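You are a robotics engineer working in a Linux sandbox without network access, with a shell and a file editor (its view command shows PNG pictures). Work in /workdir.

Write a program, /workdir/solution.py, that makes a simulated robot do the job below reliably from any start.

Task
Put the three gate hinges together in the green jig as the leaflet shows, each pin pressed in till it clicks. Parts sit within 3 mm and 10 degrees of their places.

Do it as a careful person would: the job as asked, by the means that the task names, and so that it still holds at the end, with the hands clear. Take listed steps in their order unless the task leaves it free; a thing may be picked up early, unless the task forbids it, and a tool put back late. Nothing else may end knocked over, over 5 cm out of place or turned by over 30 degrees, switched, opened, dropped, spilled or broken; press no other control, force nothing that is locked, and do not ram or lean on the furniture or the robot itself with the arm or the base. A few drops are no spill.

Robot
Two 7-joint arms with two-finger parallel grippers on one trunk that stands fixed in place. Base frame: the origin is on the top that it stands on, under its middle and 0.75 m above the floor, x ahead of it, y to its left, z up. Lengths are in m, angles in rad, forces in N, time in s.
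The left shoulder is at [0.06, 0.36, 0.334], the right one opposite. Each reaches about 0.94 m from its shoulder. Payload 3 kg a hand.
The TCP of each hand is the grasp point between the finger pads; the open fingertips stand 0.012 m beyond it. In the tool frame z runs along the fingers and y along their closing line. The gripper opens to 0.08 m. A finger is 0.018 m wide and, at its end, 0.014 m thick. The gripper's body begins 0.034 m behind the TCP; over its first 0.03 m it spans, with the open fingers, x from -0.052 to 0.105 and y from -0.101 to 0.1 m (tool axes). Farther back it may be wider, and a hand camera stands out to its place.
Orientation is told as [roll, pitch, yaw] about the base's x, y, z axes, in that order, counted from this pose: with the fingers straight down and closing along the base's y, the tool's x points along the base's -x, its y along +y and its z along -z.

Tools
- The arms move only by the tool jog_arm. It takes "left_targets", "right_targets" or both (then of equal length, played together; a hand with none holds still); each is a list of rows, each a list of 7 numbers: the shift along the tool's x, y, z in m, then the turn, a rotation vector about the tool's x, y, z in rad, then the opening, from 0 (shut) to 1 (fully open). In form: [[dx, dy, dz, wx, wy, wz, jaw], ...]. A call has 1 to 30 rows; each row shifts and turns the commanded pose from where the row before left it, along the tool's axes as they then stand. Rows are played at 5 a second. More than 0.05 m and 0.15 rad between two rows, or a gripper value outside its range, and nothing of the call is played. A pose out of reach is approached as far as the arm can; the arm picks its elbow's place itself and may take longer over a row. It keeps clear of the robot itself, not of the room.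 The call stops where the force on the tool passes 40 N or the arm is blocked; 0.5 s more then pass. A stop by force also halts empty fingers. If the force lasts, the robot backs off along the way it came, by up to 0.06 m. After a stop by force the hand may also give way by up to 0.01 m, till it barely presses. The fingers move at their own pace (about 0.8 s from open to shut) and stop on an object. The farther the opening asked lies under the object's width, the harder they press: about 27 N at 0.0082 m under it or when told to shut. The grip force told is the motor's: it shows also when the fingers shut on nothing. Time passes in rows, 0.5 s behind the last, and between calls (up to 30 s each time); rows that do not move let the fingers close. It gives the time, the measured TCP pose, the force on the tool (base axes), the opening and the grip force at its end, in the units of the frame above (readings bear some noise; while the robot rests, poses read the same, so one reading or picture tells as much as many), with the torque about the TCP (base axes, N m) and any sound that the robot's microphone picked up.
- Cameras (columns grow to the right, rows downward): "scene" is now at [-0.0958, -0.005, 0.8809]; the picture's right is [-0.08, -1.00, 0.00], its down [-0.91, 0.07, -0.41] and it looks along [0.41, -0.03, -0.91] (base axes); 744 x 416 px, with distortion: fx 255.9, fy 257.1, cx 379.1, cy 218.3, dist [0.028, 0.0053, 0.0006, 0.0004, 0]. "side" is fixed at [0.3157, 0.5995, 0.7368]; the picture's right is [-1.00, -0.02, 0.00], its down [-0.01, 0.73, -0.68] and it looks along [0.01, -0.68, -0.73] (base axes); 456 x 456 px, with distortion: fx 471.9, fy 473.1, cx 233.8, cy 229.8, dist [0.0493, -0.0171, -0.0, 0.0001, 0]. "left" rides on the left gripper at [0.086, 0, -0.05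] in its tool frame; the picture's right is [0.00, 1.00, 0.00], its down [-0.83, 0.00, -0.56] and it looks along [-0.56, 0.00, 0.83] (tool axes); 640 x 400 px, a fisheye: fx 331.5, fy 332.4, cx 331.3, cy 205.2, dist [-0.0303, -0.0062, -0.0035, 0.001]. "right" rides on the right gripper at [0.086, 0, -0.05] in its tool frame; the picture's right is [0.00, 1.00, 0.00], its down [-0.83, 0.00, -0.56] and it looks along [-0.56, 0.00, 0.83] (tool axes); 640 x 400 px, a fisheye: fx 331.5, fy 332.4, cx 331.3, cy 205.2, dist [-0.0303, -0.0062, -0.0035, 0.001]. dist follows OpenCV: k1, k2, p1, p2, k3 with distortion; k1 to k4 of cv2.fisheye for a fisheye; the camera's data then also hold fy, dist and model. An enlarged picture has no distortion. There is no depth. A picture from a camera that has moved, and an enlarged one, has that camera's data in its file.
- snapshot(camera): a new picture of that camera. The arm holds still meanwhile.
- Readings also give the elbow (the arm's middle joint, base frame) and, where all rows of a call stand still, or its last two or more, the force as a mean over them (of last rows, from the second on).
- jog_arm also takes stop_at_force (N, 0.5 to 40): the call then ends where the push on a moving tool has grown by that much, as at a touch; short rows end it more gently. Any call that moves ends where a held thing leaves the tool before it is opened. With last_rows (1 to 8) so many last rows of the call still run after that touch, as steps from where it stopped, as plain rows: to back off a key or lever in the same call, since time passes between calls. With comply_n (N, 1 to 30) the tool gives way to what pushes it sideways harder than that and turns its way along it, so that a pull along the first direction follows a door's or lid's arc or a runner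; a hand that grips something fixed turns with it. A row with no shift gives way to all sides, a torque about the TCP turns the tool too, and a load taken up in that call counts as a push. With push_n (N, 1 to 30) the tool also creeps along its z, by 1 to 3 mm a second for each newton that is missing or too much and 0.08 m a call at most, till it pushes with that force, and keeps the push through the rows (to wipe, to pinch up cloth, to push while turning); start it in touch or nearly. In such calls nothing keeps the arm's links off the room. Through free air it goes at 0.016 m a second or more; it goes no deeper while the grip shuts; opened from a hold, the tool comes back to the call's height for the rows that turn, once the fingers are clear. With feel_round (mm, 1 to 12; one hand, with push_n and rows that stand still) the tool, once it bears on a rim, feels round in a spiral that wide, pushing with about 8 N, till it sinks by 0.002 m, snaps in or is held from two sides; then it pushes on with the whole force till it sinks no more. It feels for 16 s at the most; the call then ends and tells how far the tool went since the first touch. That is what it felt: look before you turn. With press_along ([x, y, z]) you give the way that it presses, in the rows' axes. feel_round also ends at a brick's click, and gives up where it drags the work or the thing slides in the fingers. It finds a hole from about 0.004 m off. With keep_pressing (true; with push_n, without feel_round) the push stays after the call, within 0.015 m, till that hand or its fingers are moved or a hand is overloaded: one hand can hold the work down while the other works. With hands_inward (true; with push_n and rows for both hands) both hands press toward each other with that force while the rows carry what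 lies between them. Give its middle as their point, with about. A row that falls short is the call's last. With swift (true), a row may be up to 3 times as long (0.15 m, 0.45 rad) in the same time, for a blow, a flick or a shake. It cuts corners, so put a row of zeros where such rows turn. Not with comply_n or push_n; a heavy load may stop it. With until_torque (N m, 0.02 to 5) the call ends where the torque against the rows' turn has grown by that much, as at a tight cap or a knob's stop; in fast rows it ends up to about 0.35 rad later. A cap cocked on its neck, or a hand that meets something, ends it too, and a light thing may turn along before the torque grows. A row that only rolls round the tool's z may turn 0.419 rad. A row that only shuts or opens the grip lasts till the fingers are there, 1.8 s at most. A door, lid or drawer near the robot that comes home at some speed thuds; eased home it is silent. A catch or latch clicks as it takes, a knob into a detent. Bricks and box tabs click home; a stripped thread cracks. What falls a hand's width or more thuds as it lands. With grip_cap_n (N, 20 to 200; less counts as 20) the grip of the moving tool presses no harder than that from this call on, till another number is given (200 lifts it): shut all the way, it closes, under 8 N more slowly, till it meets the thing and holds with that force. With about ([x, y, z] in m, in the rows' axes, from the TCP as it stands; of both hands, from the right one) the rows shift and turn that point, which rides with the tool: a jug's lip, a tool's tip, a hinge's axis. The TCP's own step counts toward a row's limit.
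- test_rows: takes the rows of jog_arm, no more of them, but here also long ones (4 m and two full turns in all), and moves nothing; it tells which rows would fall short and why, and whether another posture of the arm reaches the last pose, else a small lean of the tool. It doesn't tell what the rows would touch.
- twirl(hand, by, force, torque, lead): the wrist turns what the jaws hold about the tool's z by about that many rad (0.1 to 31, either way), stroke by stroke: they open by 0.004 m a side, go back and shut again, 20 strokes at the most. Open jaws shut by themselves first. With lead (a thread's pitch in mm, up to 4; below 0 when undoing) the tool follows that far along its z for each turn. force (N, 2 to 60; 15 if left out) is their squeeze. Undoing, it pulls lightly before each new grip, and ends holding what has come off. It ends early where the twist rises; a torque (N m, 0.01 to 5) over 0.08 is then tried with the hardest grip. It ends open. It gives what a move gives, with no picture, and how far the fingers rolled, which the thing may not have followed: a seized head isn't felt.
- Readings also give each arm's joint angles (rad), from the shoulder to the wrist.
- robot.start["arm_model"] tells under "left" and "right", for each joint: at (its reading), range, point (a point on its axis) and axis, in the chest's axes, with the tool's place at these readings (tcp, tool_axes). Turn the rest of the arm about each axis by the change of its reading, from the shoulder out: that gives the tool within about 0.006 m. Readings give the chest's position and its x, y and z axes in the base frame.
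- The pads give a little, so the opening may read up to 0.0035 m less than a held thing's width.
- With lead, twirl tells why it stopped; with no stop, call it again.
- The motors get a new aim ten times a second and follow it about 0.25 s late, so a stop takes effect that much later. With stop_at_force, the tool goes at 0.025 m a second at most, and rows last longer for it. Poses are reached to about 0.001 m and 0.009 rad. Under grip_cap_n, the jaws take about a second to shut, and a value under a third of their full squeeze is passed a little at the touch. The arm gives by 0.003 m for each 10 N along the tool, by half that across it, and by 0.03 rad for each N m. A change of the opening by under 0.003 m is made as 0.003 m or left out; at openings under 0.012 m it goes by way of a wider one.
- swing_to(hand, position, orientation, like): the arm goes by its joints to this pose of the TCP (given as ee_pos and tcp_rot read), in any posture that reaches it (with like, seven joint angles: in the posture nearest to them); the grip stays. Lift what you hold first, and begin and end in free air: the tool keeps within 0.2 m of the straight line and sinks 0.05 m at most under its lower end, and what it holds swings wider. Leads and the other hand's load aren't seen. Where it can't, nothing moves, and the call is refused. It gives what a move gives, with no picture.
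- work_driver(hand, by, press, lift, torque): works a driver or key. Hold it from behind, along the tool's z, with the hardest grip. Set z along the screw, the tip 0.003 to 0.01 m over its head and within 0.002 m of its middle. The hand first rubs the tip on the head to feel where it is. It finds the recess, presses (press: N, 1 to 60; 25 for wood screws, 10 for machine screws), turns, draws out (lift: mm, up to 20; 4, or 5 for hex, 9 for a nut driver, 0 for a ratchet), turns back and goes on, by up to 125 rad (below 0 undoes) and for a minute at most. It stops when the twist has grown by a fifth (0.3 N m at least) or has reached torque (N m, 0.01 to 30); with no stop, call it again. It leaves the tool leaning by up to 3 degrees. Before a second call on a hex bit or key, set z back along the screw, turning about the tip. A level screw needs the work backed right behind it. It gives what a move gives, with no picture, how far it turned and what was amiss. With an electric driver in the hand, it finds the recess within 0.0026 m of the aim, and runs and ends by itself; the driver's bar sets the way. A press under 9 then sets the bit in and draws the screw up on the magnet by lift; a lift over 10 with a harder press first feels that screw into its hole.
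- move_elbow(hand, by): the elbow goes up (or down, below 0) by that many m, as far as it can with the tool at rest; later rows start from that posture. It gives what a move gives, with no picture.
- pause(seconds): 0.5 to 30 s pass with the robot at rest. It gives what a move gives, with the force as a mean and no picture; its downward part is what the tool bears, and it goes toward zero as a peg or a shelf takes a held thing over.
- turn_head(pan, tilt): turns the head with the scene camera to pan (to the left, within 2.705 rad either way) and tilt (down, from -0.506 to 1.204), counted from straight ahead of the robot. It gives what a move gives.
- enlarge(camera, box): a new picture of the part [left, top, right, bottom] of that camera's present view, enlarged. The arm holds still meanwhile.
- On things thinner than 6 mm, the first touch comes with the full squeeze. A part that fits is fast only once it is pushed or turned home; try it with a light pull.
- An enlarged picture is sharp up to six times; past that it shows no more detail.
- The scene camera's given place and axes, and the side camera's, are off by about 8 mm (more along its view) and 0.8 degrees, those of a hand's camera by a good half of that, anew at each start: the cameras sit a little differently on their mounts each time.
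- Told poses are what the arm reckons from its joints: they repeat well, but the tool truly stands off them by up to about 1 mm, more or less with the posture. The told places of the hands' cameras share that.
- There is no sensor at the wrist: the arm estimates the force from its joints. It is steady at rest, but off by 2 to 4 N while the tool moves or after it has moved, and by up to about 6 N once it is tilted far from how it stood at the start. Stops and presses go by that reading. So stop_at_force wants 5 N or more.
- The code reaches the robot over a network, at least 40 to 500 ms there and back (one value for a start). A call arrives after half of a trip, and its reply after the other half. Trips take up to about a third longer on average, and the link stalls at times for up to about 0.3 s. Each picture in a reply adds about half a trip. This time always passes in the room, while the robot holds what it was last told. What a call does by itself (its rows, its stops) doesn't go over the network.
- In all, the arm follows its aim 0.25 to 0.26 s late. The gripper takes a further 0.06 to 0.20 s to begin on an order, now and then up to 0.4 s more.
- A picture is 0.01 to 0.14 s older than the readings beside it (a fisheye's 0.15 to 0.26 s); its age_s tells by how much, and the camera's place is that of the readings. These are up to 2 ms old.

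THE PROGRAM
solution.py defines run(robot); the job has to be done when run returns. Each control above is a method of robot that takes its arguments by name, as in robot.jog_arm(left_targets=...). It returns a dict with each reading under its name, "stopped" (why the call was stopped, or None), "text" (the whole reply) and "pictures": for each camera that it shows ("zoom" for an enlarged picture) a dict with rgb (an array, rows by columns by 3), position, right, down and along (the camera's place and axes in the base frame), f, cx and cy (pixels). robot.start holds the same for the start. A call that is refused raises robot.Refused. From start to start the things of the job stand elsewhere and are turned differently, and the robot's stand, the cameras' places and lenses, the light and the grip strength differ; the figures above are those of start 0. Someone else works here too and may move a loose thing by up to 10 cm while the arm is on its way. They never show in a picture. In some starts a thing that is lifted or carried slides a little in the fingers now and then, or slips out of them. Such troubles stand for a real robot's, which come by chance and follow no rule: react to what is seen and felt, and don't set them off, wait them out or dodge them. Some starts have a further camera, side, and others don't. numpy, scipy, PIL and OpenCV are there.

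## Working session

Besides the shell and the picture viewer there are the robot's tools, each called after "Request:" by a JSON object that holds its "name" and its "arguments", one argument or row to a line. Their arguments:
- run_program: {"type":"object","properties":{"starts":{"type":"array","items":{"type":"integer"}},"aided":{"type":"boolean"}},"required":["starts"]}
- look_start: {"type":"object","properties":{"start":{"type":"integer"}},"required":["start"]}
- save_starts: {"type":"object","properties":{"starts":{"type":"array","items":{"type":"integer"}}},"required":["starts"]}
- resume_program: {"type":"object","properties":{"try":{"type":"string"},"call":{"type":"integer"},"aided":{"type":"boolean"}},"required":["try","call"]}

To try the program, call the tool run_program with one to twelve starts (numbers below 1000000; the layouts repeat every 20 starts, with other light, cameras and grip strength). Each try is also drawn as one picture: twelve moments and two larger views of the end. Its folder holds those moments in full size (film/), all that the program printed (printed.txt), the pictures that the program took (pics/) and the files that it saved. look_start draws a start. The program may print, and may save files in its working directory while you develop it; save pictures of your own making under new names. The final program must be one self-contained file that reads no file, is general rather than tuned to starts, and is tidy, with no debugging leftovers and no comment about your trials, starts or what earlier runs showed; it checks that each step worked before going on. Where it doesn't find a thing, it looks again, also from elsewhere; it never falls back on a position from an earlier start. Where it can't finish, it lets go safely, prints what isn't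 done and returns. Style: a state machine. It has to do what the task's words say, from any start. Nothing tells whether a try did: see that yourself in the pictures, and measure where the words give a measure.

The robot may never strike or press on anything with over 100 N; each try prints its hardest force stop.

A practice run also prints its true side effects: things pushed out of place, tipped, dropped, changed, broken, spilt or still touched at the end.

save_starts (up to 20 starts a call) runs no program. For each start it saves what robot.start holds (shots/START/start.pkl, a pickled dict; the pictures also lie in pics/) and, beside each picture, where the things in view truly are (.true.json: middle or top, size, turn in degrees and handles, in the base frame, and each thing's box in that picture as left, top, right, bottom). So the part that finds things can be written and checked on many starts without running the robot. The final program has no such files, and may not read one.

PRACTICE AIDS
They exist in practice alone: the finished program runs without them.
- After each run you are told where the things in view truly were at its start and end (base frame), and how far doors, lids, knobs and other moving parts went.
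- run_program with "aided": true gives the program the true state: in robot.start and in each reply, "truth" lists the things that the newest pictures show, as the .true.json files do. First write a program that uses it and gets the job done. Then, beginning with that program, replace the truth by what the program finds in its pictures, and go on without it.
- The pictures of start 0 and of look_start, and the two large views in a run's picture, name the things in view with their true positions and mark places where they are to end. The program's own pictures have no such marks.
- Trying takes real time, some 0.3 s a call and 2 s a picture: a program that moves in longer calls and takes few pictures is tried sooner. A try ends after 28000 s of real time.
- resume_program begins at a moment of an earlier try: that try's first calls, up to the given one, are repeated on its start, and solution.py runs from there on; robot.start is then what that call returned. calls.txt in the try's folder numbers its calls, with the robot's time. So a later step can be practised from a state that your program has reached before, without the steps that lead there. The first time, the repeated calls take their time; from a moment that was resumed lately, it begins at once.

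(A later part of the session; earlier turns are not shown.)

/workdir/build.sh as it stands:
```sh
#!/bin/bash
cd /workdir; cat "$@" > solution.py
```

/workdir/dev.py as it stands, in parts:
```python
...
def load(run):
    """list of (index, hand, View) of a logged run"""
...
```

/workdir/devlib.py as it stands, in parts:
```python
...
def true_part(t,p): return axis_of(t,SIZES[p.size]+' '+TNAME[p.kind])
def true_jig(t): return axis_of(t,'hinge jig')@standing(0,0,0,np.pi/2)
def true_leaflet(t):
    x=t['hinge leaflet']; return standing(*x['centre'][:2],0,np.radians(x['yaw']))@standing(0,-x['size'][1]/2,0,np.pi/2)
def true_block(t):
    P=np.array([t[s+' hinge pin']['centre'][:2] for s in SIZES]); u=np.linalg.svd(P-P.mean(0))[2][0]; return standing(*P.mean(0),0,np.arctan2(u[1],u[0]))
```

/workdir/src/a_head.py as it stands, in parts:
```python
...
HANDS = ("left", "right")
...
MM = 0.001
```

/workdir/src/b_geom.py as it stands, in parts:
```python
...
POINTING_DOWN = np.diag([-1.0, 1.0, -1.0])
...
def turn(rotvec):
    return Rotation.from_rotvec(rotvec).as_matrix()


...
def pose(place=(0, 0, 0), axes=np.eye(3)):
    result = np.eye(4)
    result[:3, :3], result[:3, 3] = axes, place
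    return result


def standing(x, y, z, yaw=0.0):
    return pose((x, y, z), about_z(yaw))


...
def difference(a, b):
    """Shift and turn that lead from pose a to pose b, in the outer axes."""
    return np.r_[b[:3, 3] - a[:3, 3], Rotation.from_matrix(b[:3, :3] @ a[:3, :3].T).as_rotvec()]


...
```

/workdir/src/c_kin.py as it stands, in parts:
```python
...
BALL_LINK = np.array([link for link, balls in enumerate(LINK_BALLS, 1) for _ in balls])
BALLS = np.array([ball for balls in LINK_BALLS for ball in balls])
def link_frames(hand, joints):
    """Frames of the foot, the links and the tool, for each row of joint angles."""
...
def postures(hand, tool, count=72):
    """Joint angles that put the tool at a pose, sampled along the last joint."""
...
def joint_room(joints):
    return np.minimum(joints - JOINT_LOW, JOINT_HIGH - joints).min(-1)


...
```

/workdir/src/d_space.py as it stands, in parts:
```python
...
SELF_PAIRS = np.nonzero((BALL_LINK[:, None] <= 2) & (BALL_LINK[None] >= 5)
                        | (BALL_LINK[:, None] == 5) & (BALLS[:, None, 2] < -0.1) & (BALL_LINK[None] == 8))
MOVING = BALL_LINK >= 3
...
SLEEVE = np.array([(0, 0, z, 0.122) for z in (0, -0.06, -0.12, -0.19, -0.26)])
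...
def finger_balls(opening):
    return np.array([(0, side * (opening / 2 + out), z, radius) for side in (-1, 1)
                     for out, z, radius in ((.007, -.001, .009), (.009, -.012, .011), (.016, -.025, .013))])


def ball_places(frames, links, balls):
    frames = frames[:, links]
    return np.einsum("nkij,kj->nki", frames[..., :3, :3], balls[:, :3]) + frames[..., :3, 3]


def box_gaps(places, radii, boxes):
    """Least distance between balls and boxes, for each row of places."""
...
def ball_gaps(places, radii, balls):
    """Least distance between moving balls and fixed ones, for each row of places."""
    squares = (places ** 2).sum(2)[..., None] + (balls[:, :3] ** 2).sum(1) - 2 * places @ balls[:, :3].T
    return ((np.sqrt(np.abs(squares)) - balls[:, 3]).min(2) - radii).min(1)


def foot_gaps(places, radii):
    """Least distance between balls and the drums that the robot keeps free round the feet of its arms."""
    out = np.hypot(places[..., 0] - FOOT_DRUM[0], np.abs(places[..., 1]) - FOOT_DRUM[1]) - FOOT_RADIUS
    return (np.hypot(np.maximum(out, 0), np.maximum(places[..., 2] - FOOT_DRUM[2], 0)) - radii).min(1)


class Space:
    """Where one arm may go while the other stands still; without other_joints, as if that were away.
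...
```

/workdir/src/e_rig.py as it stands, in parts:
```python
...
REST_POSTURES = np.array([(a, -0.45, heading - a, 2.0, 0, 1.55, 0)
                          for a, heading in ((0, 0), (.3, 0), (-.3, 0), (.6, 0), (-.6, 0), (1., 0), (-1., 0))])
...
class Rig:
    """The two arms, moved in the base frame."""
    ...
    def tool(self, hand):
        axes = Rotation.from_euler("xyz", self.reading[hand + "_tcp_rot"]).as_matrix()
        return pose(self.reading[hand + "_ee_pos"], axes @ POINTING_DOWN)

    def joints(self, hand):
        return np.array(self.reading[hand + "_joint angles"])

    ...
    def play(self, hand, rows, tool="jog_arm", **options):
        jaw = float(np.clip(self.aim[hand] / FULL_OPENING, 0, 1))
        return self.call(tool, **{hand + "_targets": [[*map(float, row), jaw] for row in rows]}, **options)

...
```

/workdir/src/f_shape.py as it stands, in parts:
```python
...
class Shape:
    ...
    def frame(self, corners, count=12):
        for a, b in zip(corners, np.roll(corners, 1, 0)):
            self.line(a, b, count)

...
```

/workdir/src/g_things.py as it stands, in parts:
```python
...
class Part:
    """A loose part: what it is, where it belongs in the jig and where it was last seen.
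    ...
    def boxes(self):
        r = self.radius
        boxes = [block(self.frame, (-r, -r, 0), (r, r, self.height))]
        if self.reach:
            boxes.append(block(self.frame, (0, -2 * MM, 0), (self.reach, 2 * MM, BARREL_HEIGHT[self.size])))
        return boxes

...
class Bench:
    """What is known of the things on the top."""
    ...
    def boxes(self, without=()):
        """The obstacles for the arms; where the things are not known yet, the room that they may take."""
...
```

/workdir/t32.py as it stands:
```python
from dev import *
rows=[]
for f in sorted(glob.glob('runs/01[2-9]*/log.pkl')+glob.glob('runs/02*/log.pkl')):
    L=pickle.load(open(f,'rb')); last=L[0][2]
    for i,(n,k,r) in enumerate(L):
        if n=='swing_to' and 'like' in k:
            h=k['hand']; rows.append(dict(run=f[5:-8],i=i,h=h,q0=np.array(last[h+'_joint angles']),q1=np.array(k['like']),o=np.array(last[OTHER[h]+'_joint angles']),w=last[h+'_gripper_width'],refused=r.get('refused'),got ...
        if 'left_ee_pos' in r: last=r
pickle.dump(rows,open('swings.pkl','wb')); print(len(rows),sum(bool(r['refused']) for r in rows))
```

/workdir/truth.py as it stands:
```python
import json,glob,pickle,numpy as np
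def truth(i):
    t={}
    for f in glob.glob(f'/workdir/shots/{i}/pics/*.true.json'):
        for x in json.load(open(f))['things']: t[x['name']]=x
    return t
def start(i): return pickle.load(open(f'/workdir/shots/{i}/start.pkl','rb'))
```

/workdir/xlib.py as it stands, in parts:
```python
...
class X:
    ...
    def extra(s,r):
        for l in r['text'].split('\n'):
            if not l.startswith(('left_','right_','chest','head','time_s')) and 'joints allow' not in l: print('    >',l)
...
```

```bash
cd /workdir && ls shots/6/pics; python3 - <<'E'
import json,glob
for f in glob.glob('/workdir/shots/6/pics/*scene*.true.json'):
    for x in json.load(open(f))['things']: print({k:v for k,v in x.items() if k not in('box',)})
E
```

```text
000_left.json
000_left.png
000_left.true.json
000_right.json
000_right.png
000_right.true.json
000_scene.json
000_scene.png
000_scene.true.json
000_side.json
000_side.png
000_side.true.json
{'name': 'hinge jig', 'centre': [0.205, -0.073, 0.014], 'size': [0.26, 0.13, 0.028], 'yaw': -20.0, 'tilt': 0, 'foot_top_z': [0.0, 0.028]}
{'name': 'small lower leaf', 'centre': [0.14, 0.11, 0.032], 'size': [0.021, 0.063, 0.042], 'yaw': -95.0, 'tilt': 0, 'foot_top_z': [0.011, 0.053]}
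{'name': 'small nylon washer', 'centre': [0.18, -0.437, 0.023], 'size': [0.02, 0.021, 0.005], 'yaw': -94.0, 'tilt': 0, 'foot_top_z': [0.02, 0.025]}
{'name': 'small upper leaf', 'centre': [0.284, 0.239, 0.039], 'size': [0.021, 0.063, 0.056], 'yaw': -95.0, 'tilt': 0, 'foot_top_z': [0.011, 0.067]}
{'name': 'medium lower leaf', 'centre': [0.155, 0.249, 0.036], 'size': [0.024, 0.073, 0.049], 'yaw': -95.0, 'tilt': 0, 'foot_top_z': [0.011, 0.06]}
{'name': 'medium nylon washer', 'centre': [0.187, -0.318, 0.023], 'size': [0.023, 0.024, 0.005], 'yaw': -94.0, 'tilt': 0, 'foot_top_z': [0.02, 0.025]}
{'name': 'medium upper leaf', 'centre': [0.275, 0.169, 0.043], 'size': [0.024, 0.073, 0.065], 'yaw': -95.0, 'tilt': 0, 'foot_top_z': [0.011, 0.076]}
{'name': 'large lower leaf', 'centre': [0.153, 0.179, 0.039], 'size': [0.027, 0.083, 0.056], 'yaw': -95.0, 'tilt': 0, 'foot_top_z': [0.011, 0.067]}
{'name': 'large nylon washer', 'centre': [0.184, -0.377, 0.023], 'size': [0.026, 0.027, 0.005], 'yaw': -94.0, 'tilt': 0, 'foot_top_z': [0.02, 0.025]}
{'name': 'large upper leaf', 'centre': [0.266, 0.1, 0.048], 'size': [0.027, 0.083, 0.073], 'yaw': -95.0, 'tilt': 0, 'foot_top_z': [0.011, 0.084]}
{'name': 'small hinge pin', 'centre': [0.264, -0.382, 0.037], 'size': [0.012, 0.012, 0.052], 'yaw': -4.0, 'tilt': 0, 'foot_top_z': [0.011, 0.063]}
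{'name': 'medium hinge pin', 'centre': [0.26, -0.442, 0.037], 'size': [0.014, 0.014, 0.052], 'yaw': -4.0, 'tilt': 0, 'foot_top_z': [0.011, 0.063]}
{'name': 'large hinge pin', 'centre': [0.267, -0.322, 0.037], 'size': [0.016, 0.016, 0.052], 'yaw': -4.0, 'tilt': 0, 'foot_top_z': [0.011, 0.063]}
{'name': 'hinge leaflet', 'centre': [0.473, -0.101, 0.133], 'size': [0.42, 0.193, 0.265], 'yaw': -91.0, 'tilt': 0, 'foot_top_z': [0.0, 0.265]}
{'name': 'hinge leaf board', 'centre': [0.21, 0.175, 0.006], 'size': [0.22, 0.22, 0.011], 'yaw': -95.0, 'tilt': 0, 'foot_top_z': [0.0, 0.011]}
```

View /workdir/runs/018_start46/film/10_588s.png

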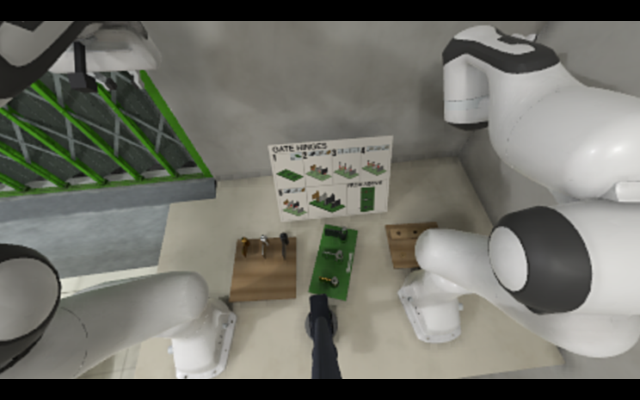

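View /workdir/shots/6/pics/000_scene.png

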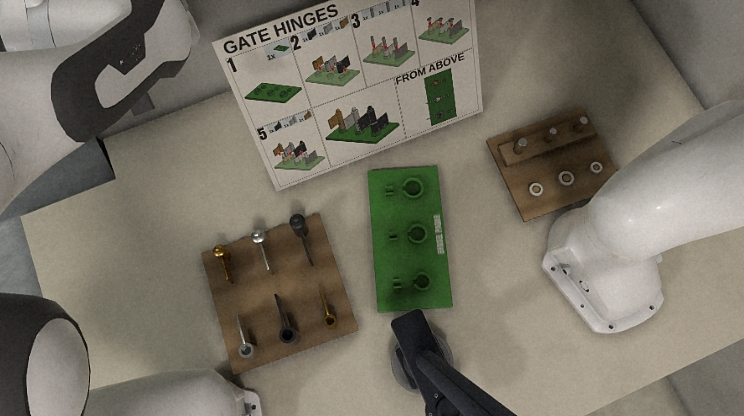

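```bash
cd /workdir && cat devlib.py | head -40; cat > t41.py <<'E'
from dev import *
import sys
def terms(sp,q):
    fr=link_frames(sp.hand,q); P=ball_places(fr,BALL_LINK,BALLS); r=BALLS[:,3]; a,b=SELF_PAIRS
    own=(np.linalg.norm(P[:,a]-P[:,b],axis=2)-r[a]-r[b]).min(1)
    feet=foot_gaps(P[:,MOVING],r[MOVING])
    PP=np.concatenate([P[:,MOVING],ball_places(fr,[8]*len(sp.extra),sp.extra)],1); rr=np.r_[r[MOVING],sp.extra[:,3]]
    arms=ball_gaps(PP,rr,sp.other); slv=ball_gaps(ball_places(fr,[5]*5,SLEEVE),SLEEVE[:,3],sp.other)
    th=np.minimum(box_gaps(PP,rr,sp.boxes),(PP[...,2]-rr).min(1))
    return np.c_[own,feet,arms,slv,th]*1e3,joint_room(np.atleast_2d(q))
for n,size in ((6,2),(19,0),(19,2),(6,0)):
    t=truth(n); B=Bench(); B.jig=true_jig(t); B.leaflet=true_leaflet(t); B.pin_block=true_block(t); B.surveyed=True
    for p in B.parts: p.frame=p.home=true_part(t,p)
    for p in B.parts:
        if p.kind=='washer' and p.size==size: break
        p.seated=True; p.frame=B.jig@p.seat
    print('layout',n,p.name,p.frame[:3,3])
    for hand in HANDS:
      for lean,out in ((-21,5),(-32,5),(-40,5),(-48,5),(-55,5)):
        tools=[p.frame@standing(0,0,p.grip_level,np.radians(s))@pose(axes=POINTING_DOWN@turn((0,np.radians(lean),0)))@pose((out*MM,0,-7.5*MM)) for s in range(0,360,6)]
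        best=None
        J=[postures(hand,T,90) for T in tools]; idx=np.repeat(np.arange(len(tools)),[len(j) for j in J]); J=np.concatenate(J)
        ok=(joint_room(J)>.05)&(np.abs(J[:,0])<2.2)&(np.abs(J[:,4])<2.2); J=J[ok]; idx=idx[ok]
        if not len(J): print(hand,lean,'none'); continue
        for k,park in enumerate(REST_POSTURES):
            sp=Space(hand,park,B.boxes([p]),finger_balls(2*p.radius+.014)); T,jr=terms(sp,J)
            s=np.minimum(T[:,:4].min(1)-23,3*(T[:,4]-4)); i=s.argmax()
            if best is None or s[i]>best[0]: best=(s[i],k,idx[i]*6,T[i],J[i])
        print(' ',hand[0],lean,'s %.0f park %d spin %d'%best[:3],np.round(best[3]),np.round(best[4],2))
E
python3 t41.py
```

```text
SIZES_=('small','medium','large')
def truth_boxes(t,skip=()):
    out=[]
    for n,x in t.items():
        if n in skip: continue
        f=standing(*x['centre'],np.radians(x['yaw'])); h=np.array(x['size'])/2
        if n=='hinge leaflet':
            g=f@pose((0,-h[1],-h[2]),turn((-np.radians(30),0,0)))
            out.append(block(g,(-.21,0,0),(.21,.05,.308)))
        elif n=='hinge pin board':
            out.append(block(f,-h,(h[0],h[1],-h[2]+.011))); out.append(block(f,(-.09,.018,-h[2]),(.09,.062,h[2])))
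        else: out.append(block(f,-h,h))
    return out
def axis_of(t,n):
    x=t[n]; f=standing(*x['centre'][:2],x['foot_top_z'][0],np.radians(x['yaw']))
    if 'leaf' in n:
        s=-1 if 'lower' in n else 1
        f=f@standing(0,s*(x['size'][1]-x['size'][0])/2,0,-s*np.pi/2)
    return f
def down(p,yaw,lean=(0,0,0)): return pose(p,turn(lean)@about_z(yaw)@POINTING_DOWN)
TNAME={'pin':'hinge pin','washer':'nylon washer','lower leaf':'lower leaf','upper leaf':'upper leaf'}
def true_part(t,p): return axis_of(t,SIZES[p.size]+' '+TNAME[p.kind])
def true_jig(t): return axis_of(t,'hinge jig')@standing(0,0,0,np.pi/2)
def true_leaflet(t):
    x=t['hinge leaflet']; return standing(*x['centre'][:2],0,np.radians(x['yaw']))@standing(0,-x['size'][1]/2,0,np.pi/2)
def true_block(t):
    P=np.array([t[s+' hinge pin']['centre'][:2] for s in SIZES]); u=np.linalg.svd(P-P.mean(0))[2][0]; return standing(*P.mean(0),0,np.arctan2(u[1],u[0]))
layout 6 large washer [ 0.184 -0.377  0.02 ]
  l -21 s -1 park 1 spin 276 [163.  23.  22.  36.   4.] [ 0.8   1.37  0.93  1.08 -0.65  1.11 -1.59]
  l -32 s -13 park 0 spin 270 [152.  36.  51.  43.  -0.] [ 1.1   1.3   0.37  0.84  0.17  1.25 -2.04]
  l -40 s -46 park 0 spin 282 [153.  45.  71.  26. -11.] [ 1.34  1.21 -0.18  0.98  0.92  1.27 -2.17]
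  l -48 s -91 park 0 spin 294 [173.  52.  89.  99. -26.] [ 0.55  1.61  1.18  1.21 -0.54  0.94 -1.52]
  l -55 s -129 park 0 spin 324 [198.  19.  89.  84. -39.] [ 0.46  1.48  1.02  1.62 -0.3   0.21 -1.33]
  r -21 s 0 park 0 spin 270 [ 46.  23. 315. 411.   5.] [ 0.57  0.62 -0.87  2.82 -2.17 -0.47 -1.2 ]
  r -32 s -37 park 0 spin 336 [ 42. -14. 254. 184.  -1.] [ 0.31  0.62  0.39  2.82  2.15 -0.51  0.66]
  r -40 s -46 park 0 spin 252 [ 75.  45. 283. 328. -11.] [-2.17 -0.4   2.23  2.97  0.79  0.82 -3.58]
  r -48 s -91 park 0 spin 24 [  6. -31.  17. -14. -26.] [-0.97 -1.14  2.23  2.85 -2.15 -0.44 -1.72]
  r -55 s -129 park 0 spin 258 [105.  62. 287. 352. -39.] [ 0.81  0.57 -0.77  2.79  0.63  1.08 -3.58]
layout 19 small washer [ 0.186 -0.399  0.02 ]
  l -21 s 1 park 0 spin 276 [151.  30.  29.  25.   4.] [-2.15 -1.46 -2.28  0.72 -0.55  1.27 -1.78]
  l -32 s -18 park 0 spin 282 [146.  42.  57.  20.  -2.] [ 1.3   1.39 -0.08  0.62  0.63  1.35 -2.04]
  l -40 s -46 park 0 spin 294 [150.  49.  66.  12. -11.] [ 1.45  1.29 -0.4   0.89  1.16  1.3  -2.1 ]
  l -48 s -91 park 0 spin 318 [181.  26.  84.  41. -26.] [ 0.94  1.14  0.49  1.35  0.68  0.62 -1.91]
  l -55 s -129 park 0 spin 354 [185. -24.  52.  -3. -39.] [ 0.65  1.42  1.03  1.61  0.48 -0.28 -1.72]
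  r -21 s 5 park 0 spin 270 [ 45.  30. 325. 431.   6.] [ 0.5   0.66 -0.92  2.81 -2.13 -0.51 -1.27]
  r -32 s -46 park 0 spin 342 [ 27. -23. 176. 241.  -1.] [-1.77 -0.92  2.06  2.85 -2.09 -0.47 -1.85]
  r -40 s -46 park 0 spin 294 [ 12.  49. 357. 382. -11.] [-1.14  0.34  0.83  2.97 -0.82  0.81 -2.81]
  r -48 s -91 park 0 spin 312 [ 81.  36. 325. 329. -26.] [ 0.42  0.28 -0.29  2.96 -0.39  0.73 -3.2 ]
  r -55 s -129 park 0 spin 324 [ 91.  19.   2.  27. -39.] [-1.13 -1.19  2.21  2.84  1.04  1.24  2.01]
layout 19 large washer [ 0.196 -0.34   0.02 ]
  l -21 s 5 park 0 spin 270 [164.  35.  35.  42.   6.] [ 0.94  1.12  0.53  1.24 -0.18  1.04 -1.98]
  l -32 s -4 park 0 spin 342 [196.  19.  61.  30.   5.] [ 1.    0.9   0.42  1.77  0.56  0.16 -1.4 ]
  l -40 s -46 park 0 spin 0 [181.  -6.  55. -15. -11.] [ 0.83  1.08  0.78  1.67  1.28 -0.26 -2.04]
  l -48 s -91 park 0 spin 288 [144.  67.  67.  32. -26.] [ 1.49  1.21 -0.53  1.13  1.32  1.49 -2.36]
  l -55 s -129 park 0 spin 276 [132.  74. 119. 127. -39.] [ 0.93  1.51  0.64  0.63  0.17  1.55 -2.1 ]
  r -21 s 5 park 0 spin 270 [ 63.  35. 314. 400.   6.] [ 0.58  0.58 -0.74  2.79 -2.19 -0.49 -0.95]
  r -32 s -33 park 0 spin 0 [ 47. -10.  67. 140.   5.] [ 1.72  0.93 -1.05  2.79 -2.16 -0.52 -1.72]
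  r -40 s -46 park 0 spin 294 [ 78.  58. 316. 315. -11.] [ 0.16  0.2   0.01  2.98 -0.08  0.66 -3.13]
  r -48 s -91 park 0 spin 342 [ 91.  30.  18. -34. -26.] [-0.78 -1.12  2.15  2.88  1.09  1.18  2.01]
  r -55 s -129 park 0 spin 336 [ 96.  44. 247. 251. -39.] [ 0.61  0.35 -0.06  2.86 -0.43  0.89 -3.13]
layout 6 small washer [ 0.18  -0.437  0.02 ]
  l -21 s -14 park 0 spin 294 [166.  16.  50.  14.  -1.] [ 0.99  1.61  1.16  0.63 -0.88  1.2  -1.33]
  l -32 s -48 park 0 spin 294 [158.  27.  66.   6. -12.] [ 1.33  1.4  -0.08  0.64  0.71  1.16 -1.78]
  l -40 s -46 park 0 spin 294 [152.  33.  77.  27. -11.] [ 1.32  1.47 -0.16  0.53  0.92  1.24 -1.85]
  l -48 s -91 park 0 spin 300 [168.  28.  92.  48. -26.] [ 1.    1.41  0.57  0.84  0.34  0.96 -1.78]
  l -55 s -129 park 0 spin 348 [187. -31.  22. -51. -39.] [-1.99 -1.15 -2.72  1.25  1.74  0.17 -2.36]
  r -21 s -2 park 0 spin 276 [ 45.  39. 326. 439.   3.] [ 0.5   0.7  -1.    2.81 -2.14 -0.48 -1.52]
  r -32 s -15 park 0 spin 270 [ 69.  51.  73. 154.  -1.] [ 1.64  1.31 -1.11  2.95  1.44  1.44  2.01]
  r -40 s -46 park 0 spin 234 [ 80.  62. 356. 428. -11.] [-0.21  0.22 -0.33  2.96  0.25  0.68 -3.26]
  r -48 s -91 park 0 spin 300 [ 89.  28.  72. 141. -26.] [-1.5  -1.06  2.17  2.89  1.04  1.08  2.01]
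  r -55 s -129 park 0 spin 282 [114.  62.  88. 169. -39.] [-1.59 -1.38  2.13  2.73  1.09  1.52  2.01]
```

```bash
cd /workdir && sed -e 's/((-21,5),(-32,5),(-40,5),(-48,5),(-55,5))/((-24,5),(-27,5),(25,0),(32,0),(38,0),(38,4),(44,0),(44,4),(50,4))/' t41.py > t42.py && python3 t42.py
```

```text
layout 6 large washer [ 0.184 -0.377  0.02 ]
  l -24 s -3 park 0 spin 270 [159.  27.  29.  30.   3.] [ 1.02  1.25  0.51  0.99 -0.11  1.13 -1.91]
  l -27 s -3 park 1 spin 270 [156.  30.  37.  20.   3.] [ 1.25  1.21  0.08  0.93  0.39  1.2  -2.1 ]
  l 25 s -25 park 0 spin 138 [201.  -2.  35.  26.  20.] [ 0.93  1.05  0.52  1.49 -0.09  0.5   2.01]
  l 32 s -22 park 0 spin 138 [198.   1.  36.  36.  16.] [ 0.84  1.09  0.61  1.53 -0.01  0.43  1.88]
  l 38 s -17 park 0 spin 144 [203.   6.  42.  51.  11.] [ 0.7   1.18  0.75  1.59 -0.18  0.29  2.01]
  l 38 s -20 park 0 spin 138 [198.   3.  37.  49.  12.] [ 0.71  1.19  0.77  1.54 -0.13  0.39  1.88]
  l 44 s -13 park 0 spin 144 [203.  10.  44.  66.   0.] [ 0.59  1.29  0.88  1.61 -0.31  0.25  2.01]
  l 44 s -14 park 0 spin 138 [185.   9.  40.  29.   5.] [0.92 1.04 0.51 1.52 0.69 0.45 1.3 ]
  l 50 s -12 park 0 spin 144 [189.  11.  45.  39.   2.] [0.7  1.18 0.79 1.6  0.49 0.25 1.37]
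  r -24 s -28 park 0 spin 210 [ 21.  -2. 389. 451.  -5.] [-0.12  0.58 -0.69  2.91 -1.93 -0.52 -0.95]
  r -27 s -33 park 0 spin 330 [ 42.  -9. 266. 196.  -7.] [ 0.12  0.56  0.51  2.88  2.05 -0.48  0.79]
  r 25 s -25 park 0 spin 138 [ 30.  -2. 233. 301.  20.] [ 1.14  0.74 -1.03  2.85 -2.16 -0.44  1.5 ]
  r 32 s -41 park 0 spin 156 [ 37. -18. 154. 221.  16.] [-1.7  -0.9   2.09  2.83 -2.15 -0.5   1.43]
  r 38 s -23 park 0 spin 42 [ 36.   0.  67. 157.   9.] [ 1.64  1.68 -1.1   2.98  1.72  2.19 -0.56]
  r 38 s -27 park 0 spin 48 [ 31.  -4. 108. 184.  11.] [-1.59 -1.36  1.96  2.97  1.54  1.84 -0.62]
  r 44 s -12 park 0 spin 30 [ 44.  11. 278. 362.   1.] [ 0.87  0.61 -1.08  2.96  1.21  1.19 -0.43]
  r 44 s -15 park 0 spin 30 [ 42.   8. 234. 317.   4.] [ 1.08  0.88 -1.17  2.96  1.35  1.46 -0.5 ]
  r 50 s -12 park 0 spin 144 [ 18.  11. 300. 307.   2.] [-0.57  0.36  0.71  2.95 -0.91  0.99  0.28]
layout 19 small washer [ 0.186 -0.399  0.02 ]
  l -24 s -6 park 0 spin 276 [149.  33.  37.  25.   2.] [ 1.11  1.41  0.52  0.65 -0.14  1.28 -1.91]
  l -27 s -15 park 1 spin 282 [152.  37.  45.  15.  -1.] [ 1.34  1.31 -0.11  0.76  0.6   1.26 -2.04]
  l 25 s -20 park 0 spin 138 [197.   3.  43.  25.  16.] [ 0.87  1.19  0.66  1.31 -0.29  0.65  2.01]
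  l 32 s -14 park 0 spin 138 [187.   9.  44.  17.  14.] [1.03 1.09 0.42 1.34 0.3  0.6  1.63]
  l 38 s -11 park 0 spin 138 [188.  12.  47.  34.   9.] [0.87 1.17 0.62 1.37 0.16 0.55 1.63]
  l 38 s -12 park 0 spin 138 [183.  11.  45.  19.  12.] [-2.08 -1.08 -2.77  1.34  0.55  0.61  1.43]
  l 44 s -7 park 0 spin 138 [181.  17.  49.  31.   2.] [-2.15 -1.11 -2.71  1.35  0.65  0.62  1.3 ]
  l 44 s -7 park 0 spin 138 [177.  16.  47.  18.   5.] [1.22 1.06 0.12 1.31 1.   0.75 1.18]
  l 50 s -17 park 0 spin 144 [178.  11.  52.  19.  -2.] [1.24 1.04 0.08 1.36 1.26 0.73 1.05]
  r -24 s -32 park 0 spin 318 [ 29.   7. 255. 336.  -7.] [-2.14 -0.74  2.09  2.85 -2.13 -0.43 -1.72]
  r -27 s -42 park 0 spin 336 [ 34. -18. 293. 224. -10.] [ 0.32  0.52  0.24  2.87  2.16 -0.37  0.6 ]
  r 25 s -20 park 0 spin 138 [ 38.   3. 257. 338.  16.] [ 0.99  0.73 -1.03  2.84 -2.2  -0.42  1.5 ]
  r 32 s -32 park 0 spin 150 [ 45.  -9. 309. 240.  17.] [ 0.12  0.6   0.36  2.79  2.2  -0.52 -2.55]
  r 38 s -18 park 0 spin 42 [ 40.   5. 221. 305.   5.] [-2.   -0.92  1.95  2.96  1.36  1.4  -0.56]
  r 38 s -16 park 0 spin 36 [ 41.   7. 239. 321.   0.] [-2.06 -0.81  1.93  2.99  1.35  1.32 -0.5 ]
  r 44 s -7 park 0 spin 138 [ 49.  17.  59. 113.   2.] [-1.34 -0.81  2.16  2.98  0.93  0.87 -1.01]
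  r 44 s -10 park 0 spin 132 [ 45.  13.  85. 142.   3.] [-1.42 -0.76  2.13  2.98  0.87  0.87 -0.95]
  r 50 s -12 park 0 spin 144 [ 52.  11. 308. 314.   2.] [ 0.35  0.25 -0.17  2.98 -0.6   0.78  0.02]
layout 19 large washer [ 0.196 -0.34   0.02 ]
  l -24 s -1 park 1 spin 270 [163.  39.  43.  24.   4.] [ 1.35  1.07 -0.1   1.18  0.51  1.15 -2.3 ]
  l -27 s -1 park 0 spin 270 [161.  42.  50.  27.   4.] [ 1.2   1.09  0.11  1.14  0.35  1.16 -2.23]
  l 25 s -15 park 1 spin 54 [153.   8.  47.   8.  21.] [ 1.21  1.31  0.25  0.71 -0.03  1.51  0.53]
  l 32 s -9 park 1 spin 162 [193.  14.  48.  24.  16.] [1.1  0.88 0.32 1.73 0.76 0.21 1.63]
  l 38 s -5 park 1 spin 162 [188.  18.  51.  21.  14.] [1.05 0.89 0.38 1.71 1.06 0.2  1.3 ]
  l 38 s -6 park 0 spin 162 [212.  17.  49. 114.   2.] [ 0.44  1.33  0.93  1.69 -1.17  0.26 -3.39]
  l 44 s -1 park 0 spin 162 [188.  22.  54.  36.  11.] [0.74 1.04 0.74 1.76 0.8  0.03 1.3 ]
  l 44 s -2 park 0 spin 162 [189.  21.  52.  37.   7.] [0.73 1.05 0.75 1.77 0.73 0.02 1.37]
  l 50 s 3 park 0 spin 156 [187.  26.  54.  40.  11.] [0.81 0.99 0.62 1.69 1.19 0.27 0.92]
  r -24 s -12 park 0 spin 342 [ 58.  11. 242. 172.   8.] [ 0.24  0.54  0.52  2.83  2.12 -0.46  0.73]
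  r -27 s -9 park 0 spin 342 [ 54.  14. 150. 215.   8.] [-1.68 -0.82  2.12  2.78 -2.19 -0.51 -1.59]
  r 25 s -15 park 0 spin 162 [ 41.   8. 166. 229.  18.] [-1.71 -0.75  2.1   2.82 -2.18 -0.45  1.5 ]
  r 32 s -25 park 0 spin 78 [ 35.  -2.  42. 123.   2.] [-1.31 -1.06  1.92  2.99  1.46  1.45 -0.62]
  r 38 s -5 park 0 spin 54 [ 51.  18. 192. 253.   6.] [ 1.4   0.71 -1.18  2.98  1.34  1.23 -0.43]
  r 38 s -10 park 0 spin 60 [ 46.  13. 133. 203.   8.] [ 1.56  0.91 -1.22  2.97  1.39  1.42 -0.5 ]
  r 44 s -1 park 0 spin 162 [54. 22. 57. 36. 11.] [ 2.15  0.74 -0.98  2.98  0.83  0.81 -0.95]
  r 44 s -4 park 0 spin 156 [ 35.  19. 272. 272.  14.] [-0.08  0.22  0.45  2.98 -0.72  0.79  0.15]
  r 50 s 3 park 0 spin 156 [ 54.  26. 266. 267.  11.] [ 0.03  0.29  0.39  2.92 -0.66  0.9   0.15]
layout 6 small washer [ 0.18  -0.437  0.02 ]
  l -24 s -32 park 0 spin 294 [167.  19.  54.   9.  -7.] [ 1.13  1.41  0.51  0.69 -0.1   1.07 -1.52]
  l -27 s -47 park 0 spin 294 [166.  22.  58.  27. -12.] [ 0.96  1.61  1.13  0.65 -0.75  1.16 -1.4 ]
  l 25 s -11 park 0 spin 114 [168.  12.  50.  13.  13.] [ 1.05  1.48  0.78  0.67 -0.39  1.09  1.69]
  l 32 s -7 park 0 spin 114 [162.  16.  52.  16.  12.] [1.22 1.39 0.22 0.67 0.38 1.1  1.43]
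  l 38 s -3 park 0 spin 114 [163.  20.  55.  37.   5.] [ 1.04  1.49  0.7   0.65 -0.04  1.1   1.5 ]
  l 38 s -5 park 0 spin 114 [159.  18.  53.  27.   8.] [1.21 1.41 0.21 0.63 0.5  1.14 1.37]
  l 44 s -15 park 0 spin 126 [167.  12.  63.   9.  -1.] [ 1.33  1.24 -0.07  0.96  1.03  0.97  1.24]
  l 44 s -8 park 0 spin 120 [172.  20.  59.  39.   1.] [-2.2  -1.43 -2.42  0.87  0.07  0.92  1.5 ]
  l 50 s -23 park 0 spin 132 [186.   3.  65.  39.  -4.] [ 0.77  1.45  0.91  1.14 -0.06  0.61  1.63]
  r -24 s -18 park 0 spin 282 [ 54.  37. 313. 425.  -2.] [ 0.6   0.77 -1.01  2.78 -2.16 -0.52 -1.52]
  r -27 s -50 park 0 spin 324 [-14. -22. 236. 321. -13.] [-2.06 -0.85  1.96  2.94 -1.88 -0.42 -2.23]
  r 25 s -11 park 0 spin 114 [ 50.  12. 377. 339.  13.] [-0.55  0.56  0.56  2.82  2.12 -0.51 -2.43]
  r 32 s -22 park 0 spin 90 [ 39.   1. 136. 202.  12.] [-1.64 -1.01  2.01  2.98  1.3   1.14 -1.07]
  r 38 s -3 park 0 spin 114 [ 55.  20.  74. 143.   5.] [-1.47 -1.02  2.1   2.98  1.22  1.05 -1.2 ]
  r 38 s -8 park 0 spin 108 [ 50.  15.  58. 136.   8.] [-1.44 -1.15  2.07  2.96  1.28  1.22 -1.2 ]
  r 44 s -15 park 0 spin 126 [ 63.  12.  80. 144.  -1.] [-1.49 -0.9   2.18  2.98  1.02  0.88 -1.14]
  r 44 s -7 park 0 spin 60 [ 50.  18. 195. 288.   2.] [-1.95 -1.23  1.99  2.82  1.22  1.58 -0.88]
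  r 50 s -23 park 0 spin 132 [ 65.   3.  71. 133.  -4.] [-1.47 -0.9   2.22  2.97  0.88  0.87 -1.07]
```

```bash
cd /workdir && python3 t32.py && cat > t43.py <<'E'
from dev import *
rows=pickle.load(open('swings.pkl','rb'))
def own(h,q):
    fr=link_frames(h,q); P=ball_places(fr,BALL_LINK,BALLS); r=BALLS[:,3]; a,b=SELF_PAIRS
    d=(np.linalg.norm(P[:,a]-P[:,b],axis=2)-r[a]-r[b])[0]
    o={}
    for la in (1,2,5):
        for lb in (5,6,7,8):
            m=(BALL_LINK[a]==la)&(BALL_LINK[b]==lb)
            if m.any(): o[la,lb]=d[m].min()*1e3
    return o,foot_gaps(P[:,MOVING],r[MOVING])[0]*1e3
out=[]; seen=[]
for r in rows:
    ref=bool(r['refused'])
    if ref and (np.abs(r['q1']-r['q0']).max()>.3 or 'no way' not in r['refused']): continue
    q=r['q1'] if ref else np.array(r['got'])
    if q[3]<2.7 or any(np.abs(q-s).max()<.2 and ref==f for s,f in seen): continue
    seen.append((q,ref)); o,ft=own(r['h'],q)
    out.append((q[3],'%s %s %s '%('REF' if ref else ' ok',r['h'][0],np.round(q,2))+' '.join('%d%d:%.0f'%(*k,v) for k,v in o.items() if k[0]<5)+' ft %.0f'%ft))
for _,l in sorted(out)[-70:]: print(l)
E
python3 t43.py; grep -n -B3 -A6 "45.7" runs/018_start59/printed.txt | cut -c1-330
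```

```text
3600 428
 ok l [-0.21 -0.16 -0.15  2.92 -1.27  0.68  0.43] 15:156 16:146 17:201 18:169 25:87 26:138 27:215 28:185 ft 155
 ok r [-1.6   0.26  2.54  2.92 -0.33  0.46 -0.9 ] 15:137 16:164 17:246 18:186 25:87 26:114 27:213 28:187 ft 170
REF l [-0.43  0.01 -0.25  2.92 -2.59 -0.24  1.79] 15:158 16:78 17:79 18:35 25:87 26:77 27:115 28:138 ft 9
 ok l [ 0.64 -0.4   0.6   2.92  0.4   0.6  -1.05] 15:116 16:115 17:204 18:168 25:87 26:164 27:245 28:220 ft 191
 ok l [-0.78 -0.36  0.88  2.92 -2.58 -0.47 -2.47] 15:111 16:17 17:36 18:9 25:87 26:104 27:116 28:86 ft 48
 ok l [ 1.4   0.1   0.11  2.92  1.06 -0.03 -1.76] 15:77 16:140 17:204 18:167 25:69 26:152 27:227 28:226 ft 116
REF l [ 0.91 -0.12 -0.32  2.92 -2.78 -0.4  -2.13] 15:159 16:73 17:72 18:8 25:86 26:65 27:84 28:68 ft 34
REF l [ 0.43 -0.29 -0.81  2.93  2.7  -0.33 -3.05] 15:131 16:96 17:93 18:33 25:85 26:18 27:49 28:87 ft 31
 ok l [ 0.23 -0.26 -0.54  2.93 -1.22  0.62  0.4 ] 15:162 16:153 17:213 18:172 25:85 26:112 27:197 28:166 ft 163
 ok l [ 0.33 -0.23 -0.21  2.93  0.13  0.67 -0.56] 15:153 16:149 17:221 18:144 25:85 26:138 27:220 28:172 ft 136
 ok r [ 0.71 -0.05 -0.17  2.93 -0.04  0.26 -3.5 ] 15:146 16:138 17:232 18:227 25:85 26:149 27:252 28:258 ft 197
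 ok r [ 1.47 -0.34 -0.52  2.93 -0.32  0.53  0.73] 15:122 16:118 17:189 18:175 25:85 26:159 27:245 28:209 ft 170
 ok r [ 0.3  -0.54  1.17  2.93  0.9   0.65 -1.88] 15:170 16:165 17:228 18:159 25:82 26:75 27:166 28:127 ft 143
 ok l [ 0.95 -0.38 -0.54  2.93  0.09  0.8  -1.35] 15:160 16:157 17:221 18:143 25:85 26:117 27:190 28:145 ft 151
 ok r [ 0.39 -0.29  0.69  2.93  0.41  0.47  0.29] 15:164 16:158 17:224 18:181 25:85 26:104 27:204 28:173 ft 165
 ok l [ 0.23 -0.1  -0.11  2.93  0.12  0.48  0.26] 15:149 16:145 17:222 18:149 25:85 26:139 27:233 28:200 ft 131
 ok l [ 0.51 -0.31 -0.78  2.93 -1.18  0.6   0.39] 15:165 16:157 17:217 18:167 25:84 26:95 27:183 28:156 ft 158
 ok l [ 1.04 -0.04  0.05  2.93  0.    0.26 -2.2 ] 15:149 16:140 17:209 18:188 25:85 26:144 27:243 28:224 ft 167
 ok r [-0.09 -0.37  0.93  2.93  0.62  0.52  0.2 ] 15:167 16:161 17:216 18:178 25:83 26:88 27:185 28:160 ft 164
 ok r [-0.11 -0.77  1.31  2.93  1.12  0.85 -0.23] 15:171 16:164 17:207 18:151 25:80 26:69 27:152 28:130 ft 138
 ok l [ 0.9  -0.12  0.05  2.93  0.02  0.19  0.02] 15:148 16:139 17:244 18:184 25:84 26:143 27:252 28:229 ft 167
 ok r [ 0.22 -0.27  0.61  2.93  0.35  0.46 -1.66] 15:162 16:155 17:240 18:170 25:84 26:109 27:208 28:164 ft 157
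 ok r [-0.2  -0.74  1.29  2.93  1.09  0.82  1.77] 15:170 16:163 17:199 18:184 25:80 26:69 27:128 28:138 ft 172
REF l [-0.81 -0.39  0.89  2.93 -2.54 -0.49 -2.53] 15:107 16:14 17:33 18:6 25:84 26:102 27:114 28:84 ft 48
REF l [ 1.01 -0.43 -1.24  2.94 -1.16  0.57  0.38] 15:170 16:162 17:213 18:153 25:80 26:70 27:162 28:148 ft 139
 ok r [ 0.42 -0.42  1.02  2.94  0.72  0.55 -1.4 ] 15:168 16:161 17:233 18:181 25:81 26:81 27:177 28:146 ft 165
 ok r [-0.3  -0.15  0.22  2.94  0.13  0.52 -3.06] 15:154 16:145 17:221 18:197 25:84 26:134 27:227 28:237 ft 180
 ok l [ 0.44 -0.32 -0.31  2.94  0.02  0.31  0.28] 15:156 16:148 17:252 18:198 25:84 26:131 27:232 28:211 ft 198
 ok l [ 1.54  0.1   0.07  2.94  0.94 -0.05 -1.53] 15:80 16:135 17:206 18:175 25:70 26:145 27:227 28:232 ft 117
 ok r [ 0.07 -0.41  0.15  2.94 -0.17  0.58 -2.87] 15:146 16:144 17:232 18:223 25:84 26:136 27:223 28:232 ft 227
 ok r [ 2.01  0.23 -0.38  2.94  0.5  -0.04 -0.97] 15:138 16:109 17:206 18:179 25:84 26:148 27:263 28:266 ft 131
 ok r [-0.31 -0.21  1.78  2.94  1.23  0.17 -0.63] 15:170 16:149 17:195 18:139 25:79 26:65 27:151 28:166 ft 108
 ok l [ 0.87 -0.37 -1.09  2.94 -1.14  0.54  0.37] 15:168 16:159 17:214 18:156 25:80 26:75 27:167 28:150 ft 143
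 ok r [-0.35 -0.3   1.48  2.94  0.92  0.38 -1.45] 15:170 16:157 17:210 18:168 25:78 26:64 27:163 28:153 ft 147
REF l [ 1.29 -0.47 -1.47  2.94 -1.11  0.52  1.39] 15:170 16:159 17:203 18:155 25:78 26:63 27:155 28:153 ft 133
 ok l [ 1.75  0.1  -0.06  2.94  0.79 -0.05 -1.31] 15:90 16:136 17:212 18:187 25:72 26:140 27:229 28:237 ft 122
 ok r [ 1.03 -0.01 -0.02  2.94  0.04  0.2   1.94] 15:147 16:136 17:177 18:173 25:83 26:139 27:202 28:217 ft 149
 ok r [-0.1  -0.81  1.32  2.94  1.16  0.88 -0.6 ] 15:169 16:160 17:213 18:132 25:78 26:65 27:147 28:120 ft 125
 ok r [ 0.02  0.12  1.15  2.95 -0.53  0.25  0.04] 15:126 16:152 17:210 18:146 25:34 26:77 27:176 28:176 ft 117
 ok l [ 1.11 -0.2  -0.07  2.95  0.36  0.37 -0.94] 15:133 16:140 17:232 18:186 25:82 26:137 27:232 28:217 ft 167
 ok r [-0.2  -0.88  1.34  2.95  1.2   0.94  1.39] 15:168 16:159 17:170 18:154 25:77 26:63 27:101 28:115 ft 142
 ok l [ 0.83 -0.36 -0.16  2.95 -2.8  -0.49 -2.22] 15:150 16:59 17:66 18:12 25:82 26:59 27:71 28:48 ft 65
 ok l [ 2.1   0.15 -0.97  2.95 -0.01  0.05 -3.19] 15:151 16:143 17:165 18:224 25:78 26:82 27:157 28:232 ft 151
 ok l [ 2.18  0.4  -1.61  2.95  0.76  0.33  1.74] 15:112 16:159 17:200 18:167 25:23 26:67 27:159 28:153 ft 148
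 ok r [-0.05 -0.16 -0.28  2.95 -0.09  0.52 -3.1 ] 15:133 16:127 17:210 18:191 25:82 26:144 27:235 28:244 ft 174
 ok r [-0.19 -0.53  1.6   2.95  1.19  0.57 -2.46] 15:168 16:150 17:189 18:123 25:76 26:59 27:149 28:129 ft 97
REF l [ 0.87 -0.04  0.26  2.95  2.75 -0.31 -3.12] 15:83 16:59 17:56 18:24 25:81 26:63 27:86 28:103 ft 20
 ok l [1.03 0.14 0.28 2.96 0.11 0.12 1.06] 15:122 16:115 17:208 18:155 25:81 26:143 27:253 28:227 ft 125
REF l [-0.08  0.    0.06  2.96  2.62 -0.21 -1.39] 15:86 16:69 17:69 18:30 25:81 26:59 27:97 28:97 ft 18
 ok l [ 1.54  0.09  0.08  2.96  2.37 -0.14  0.98] 15:67 16:84 17:22 18:80 25:80 26:71 27:91 28:156 ft 45
 ok l [ 1.17  0.11 -0.09  2.96  0.34  0.22  1.47] 15:120 16:128 17:200 18:137 25:81 26:133 27:235 28:204 ft 104
 ok l [0.84 0.13 0.18 2.96 0.06 0.13 0.82] 15:124 16:118 17:207 18:167 25:81 26:139 27:249 28:233 ft 140
 ok r [-0.08 -1.01  1.38  2.96  1.27  1.05 -2.73] 15:166 16:156 17:204 18:135 25:76 26:59 27:137 28:112 ft 125
REF l [-0.07 -0.16  0.06  2.96  2.65 -0.44 -1.12] 15:87 16:69 17:73 18:22 25:81 26:58 27:72 28:51 ft 48
 ok r [-0.61 -0.1   1.92  2.96  1.07  0.06 -0.65] 15:165 16:142 17:196 18:138 25:76 26:63 27:152 28:168 ft 109
 ok r [-0.27  0.09  1.15  2.96 -0.54  0.23 -0.25] 15:120 16:146 17:205 18:158 25:28 26:72 27:172 28:176 ft 130
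 ok l [ 2.34  0.14 -1.08  2.96 -0.03  0.06 -3.04] 15:149 16:139 17:159 18:217 25:70 26:73 27:150 28:220 ft 144
 ok r [ 0.1  -0.56  1.04  2.96  0.7   1.05 -3.41] 15:163 16:152 17:186 18:143 25:76 26:72 27:138 28:138 ft 134
 ok r [ 0.2  -0.3   1.05  2.96  0.84  0.37  1.79] 15:163 16:152 17:190 18:182 25:76 26:71 27:142 28:157 ft 166
REF l [-0.41 -0.37  0.69  2.97 -2.62 -0.4   1.73] 15:105 16:13 17:38 18:28 25:79 26:85 27:102 28:114 ft 55
REF l [ 1.81  0.15 -1.17  2.97 -1.65 -0.22 -0.35] 15:163 16:135 17:142 18:86 25:75 26:62 27:134 28:136 ft 64
REF l [-0.65  0.19  1.39  2.97 -0.81  0.18 -0.54] 15:91 16:56 17:159 18:142 25:79 26:154 27:251 28:228 ft 128
 ok r [ 1.74  0.22 -0.3   2.97  0.43 -0.09 -1.08] 15:125 16:100 17:197 18:171 25:78 26:135 27:252 28:249 ft 122
 ok l [ 0.84 -0.35 -0.52  2.98  2.54 -0.39 -2.99] 15:93 16:83 17:89 18:51 25:72 26:21 27:45 28:77 ft 53
 ok l [ 0.48 -0.33 -0.6   2.99  2.47 -0.39 -0.03] 15:90 16:88 17:85 18:46 25:69 26:18 27:33 28:75 ft 50
 ok l [ 1.24  0.26  0.41  2.99  1.35 -0.52 -1.33] 15:20 16:97 17:149 18:114 25:48 26:138 27:182 28:191 ft 73
 ok r [ 1.4   0.21 -0.23  2.99  0.27 -0.12 -1.2 ] 15:116 16:98 17:198 18:159 25:76 26:129 27:248 28:239 ft 120
 ok l [ 1.27 -0.23  0.11  2.99  0.46  0.32 -0.7 ] 15:109 16:121 17:217 18:159 25:76 26:129 27:224 28:201 ft 142
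REF l [ 0.84 -0.36 -0.51  2.99  2.54 -0.39 -2.98] 15:90 16:80 17:86 18:49 25:71 26:19 27:43 28:76 ft 52
REF l [ 0.44 -0.33 -0.56  2.99  2.49 -0.38 -0.04] 15:88 16:84 17:82 18:43 25:69 26:17 27:32 28:76 ft 48
346--- grasp
347-  [287] 396s jog_arm l {'stop_at_force': 8} p[0.1989, -0.3357, 0.0759] r[0.002, -0.283, -2.356] F[-1.2, 0.4, 2.1] w0.0411 left hand out of reach, approached as far as the arm can: row 1 (row 1: the arm would meet the robot's body; short by 0.007 m and 0.0 rad)
348-  [288] 397s jog_arm l {'stop_at_force': 12} p[0.199, -0.3358, 0.0746] r[0.002, -0.283, -2.356] F[-0.9, 0.3, 2.3] w0.0411 left hand out of reach, approached as far as the arm can: row 1 (row 1: the arm would meet the robot's body; short by 0.005 m and 0.0 rad)
349:# miss [0.3 -0.4 45.7 | -0.2 0.1 0.0] False
350-grasp: the fingers do not get round the large washer
351--- back_off
352-  [289] 398s jog_arm l  p[0.199, -0.3358, 0.0746] r[0.002, -0.283, -2.356] F[-0.9, 0.4, 2.3] w0.0411 
353-  [290] 399s jog_arm l  p[0.199, -0.3358, 0.0746] r[0.002, -0.283, -2.356] F[-0.8, 0.3, 2.2] w0.0411 left hand out of reach, approached as far as the arm can: row 1 (row 1: the arm would meet the robot's body; short by 0.015 m and 0.0 rad)
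354-===== large washer [ 0.1945 -0.3396  0.0203] -0
355-# grip ('left', 3) cost 3.59 slack -1
--
473-  [401] 529s swing_to r  p[0.317, -0.2925, 0.1037] r[-0.168, 0.008, 2.941] F[1.4, 0.4, 0.4] w0.0411 dq 0.03 
474-  [402] swing_to REFUSED it found no way there; nothing moved {'position': [0.197, -0.34, 0.08], 'like': [0.85, 0.329, -1.037, 2.88, -2.45, -0.479, -0.617]}
475-  [403] 533s swing_to r  p[0.5155, -0.3152, 0.2216] r[0.106, -0.712, 0.021] F[0.4, -0.4, 0.5] w0.0411 dq 0.14 
476:  [404] 536s swing_to r  p[0.4822, -0.4507, 0.2014] r[0.475, -0.435, -1.32] F[0.4, -0.5, -0.3] w0.0411 dq 0.06 
477-  [405] swing_to REFUSED it found no way there; nothing moved {'position': [0.197, -0.34, 0.08], 'like': [-0.917, 0.355, 1.08, 2.843, 2.662, -0.431, 0.905]}
478-  [406] 538s swing_to r  p[0.3863, -0.4757, 0.1285] r[0.377, -0.199, -2.002] F[0.2, -0.3, 1.2] w0.0411 dq 0.05 
479-  [407] swing_to REFUSED it found no way there; nothing moved {'position': [0.197, -0.34, 0.08], 'like': [-0.917, 0.355, 1.08, 2.843, 2.662, -0.431, 0.905]}
480-  [408] 539s swing_to r  p[0.318, -0.4596, 0.0948] r[0.253, -0.132, -2.431] F[0.6, -1.4, 0.3] w0.0411 dq 0.03 
481-  [409] swing_to REFUSED it found no way there; nothing moved {'position': [0.197, -0.34, 0.08], 'like': [-0.917, 0.355, 1.08, 2.843, 2.662, -0.431, 0.905]}
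482-  [410] 540s swing_to r  p[0.2779, -0.4373, 0.0814] r[0.168, -0.131, -2.697] F[0.1, -1.0, 1.3] w0.0411 dq 0.03 
```

```bash
cd /workdir && grep -n "" runs/018_start46/calls.txt | sed -n '292,300p' | cut -c1-150; cat > probe1.py <<'E'

import re, pickle
def run(robot):
    rig=Rig(robot); out=[]
    hand='left'; rig.aim[hand]=0.041
    for y in (-0.377,):
      for lean,spins in ((0,(240,270,300,0)),(-10,(240,255,270,285,300)),(-21,(240,255,270,285,300,315,330,345,0)),(-27,(255,270,285,300)),(-32,(315,330,345,0)),(30,(120,138,160,180)),(44,(120,138,160,180))):
        for spin in spins:
          for z in (0.0225,0.06):
            def T(x): return standing(x,y,z,np.radians(spin-90+90))@pose(axes=POINTING_DOWN@turn((0,np.radians(lean),0)))@pose((0,0,-7.5*MM))
            xs=np.r_[0.30,0.28,np.linspace(0.26,0.152,28)]
            cur=rig.tool(hand); rows=[]
            for x in xs:
                g=T(x); d=difference(cur,g); rows.append(np.r_[d[:3]@cur[:3,:3],d[3:]@cur[:3,:3]]); cur=g
            try: txt=rig.play(hand,rows,'test_rows')['text']
            except Trouble as e: txt=str(e)
            out.append((hand,y,z,lean,spin,xs,txt,T(0)))
    pickle.dump((out,rig.joints('left'),rig.joints('right')),open('probe.pkl','wb'))
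    for o in out[:3]: print(o[6][:600])
E
./build.sh src/[a-k]_*.py probe1.py; python3 -c "import solution"; python3 - <<'E'
from dev import *
for spin in (0,270):
    T=standing(0,0,0,np.radians(spin))@pose(axes=POINTING_DOWN@turn((0,np.radians(-21),0))); print(spin,T[:3,:3].T)
t=truth(6); print(true_part(t,Part('washer',2)))
E
```

```text
292:292 543.3 s enlarge
293:293 548.4 s jog_arm
294:294 551.8 s swing_to
295:295 553.9 s swing_to
296:296 555.7 s swing_to
297:297 557.5 s swing_to
298:298 559.7 s swing_to
299:299 561.7 s swing_to
300:300 569.4 s jog_arm
0 [[-0.934  0.    -0.358]
 [ 0.     1.     0.   ]
 [ 0.358  0.    -0.934]]
270 [[ 0.     0.934 -0.358]
 [ 1.    -0.     0.   ]
 [-0.    -0.358 -0.934]]
[[-0.07   0.998  0.     0.184]
 [-0.998 -0.07   0.    -0.377]
 [ 0.     0.     1.     0.02 ]
 [ 0.     0.     0.     1.   ]]
```

```bash
cd /workdir && sed -i 's/spin-90+90/spin-90/' probe1.py && ./build.sh src/[a-k]_*.py probe1.py
```

```text
(no output)
```

Request:
{"name": "resume_program", "arguments": {
  "try": "018_start46",
  "call": 294
}}

```text
start 46: the simulator could not run this start; take another
```

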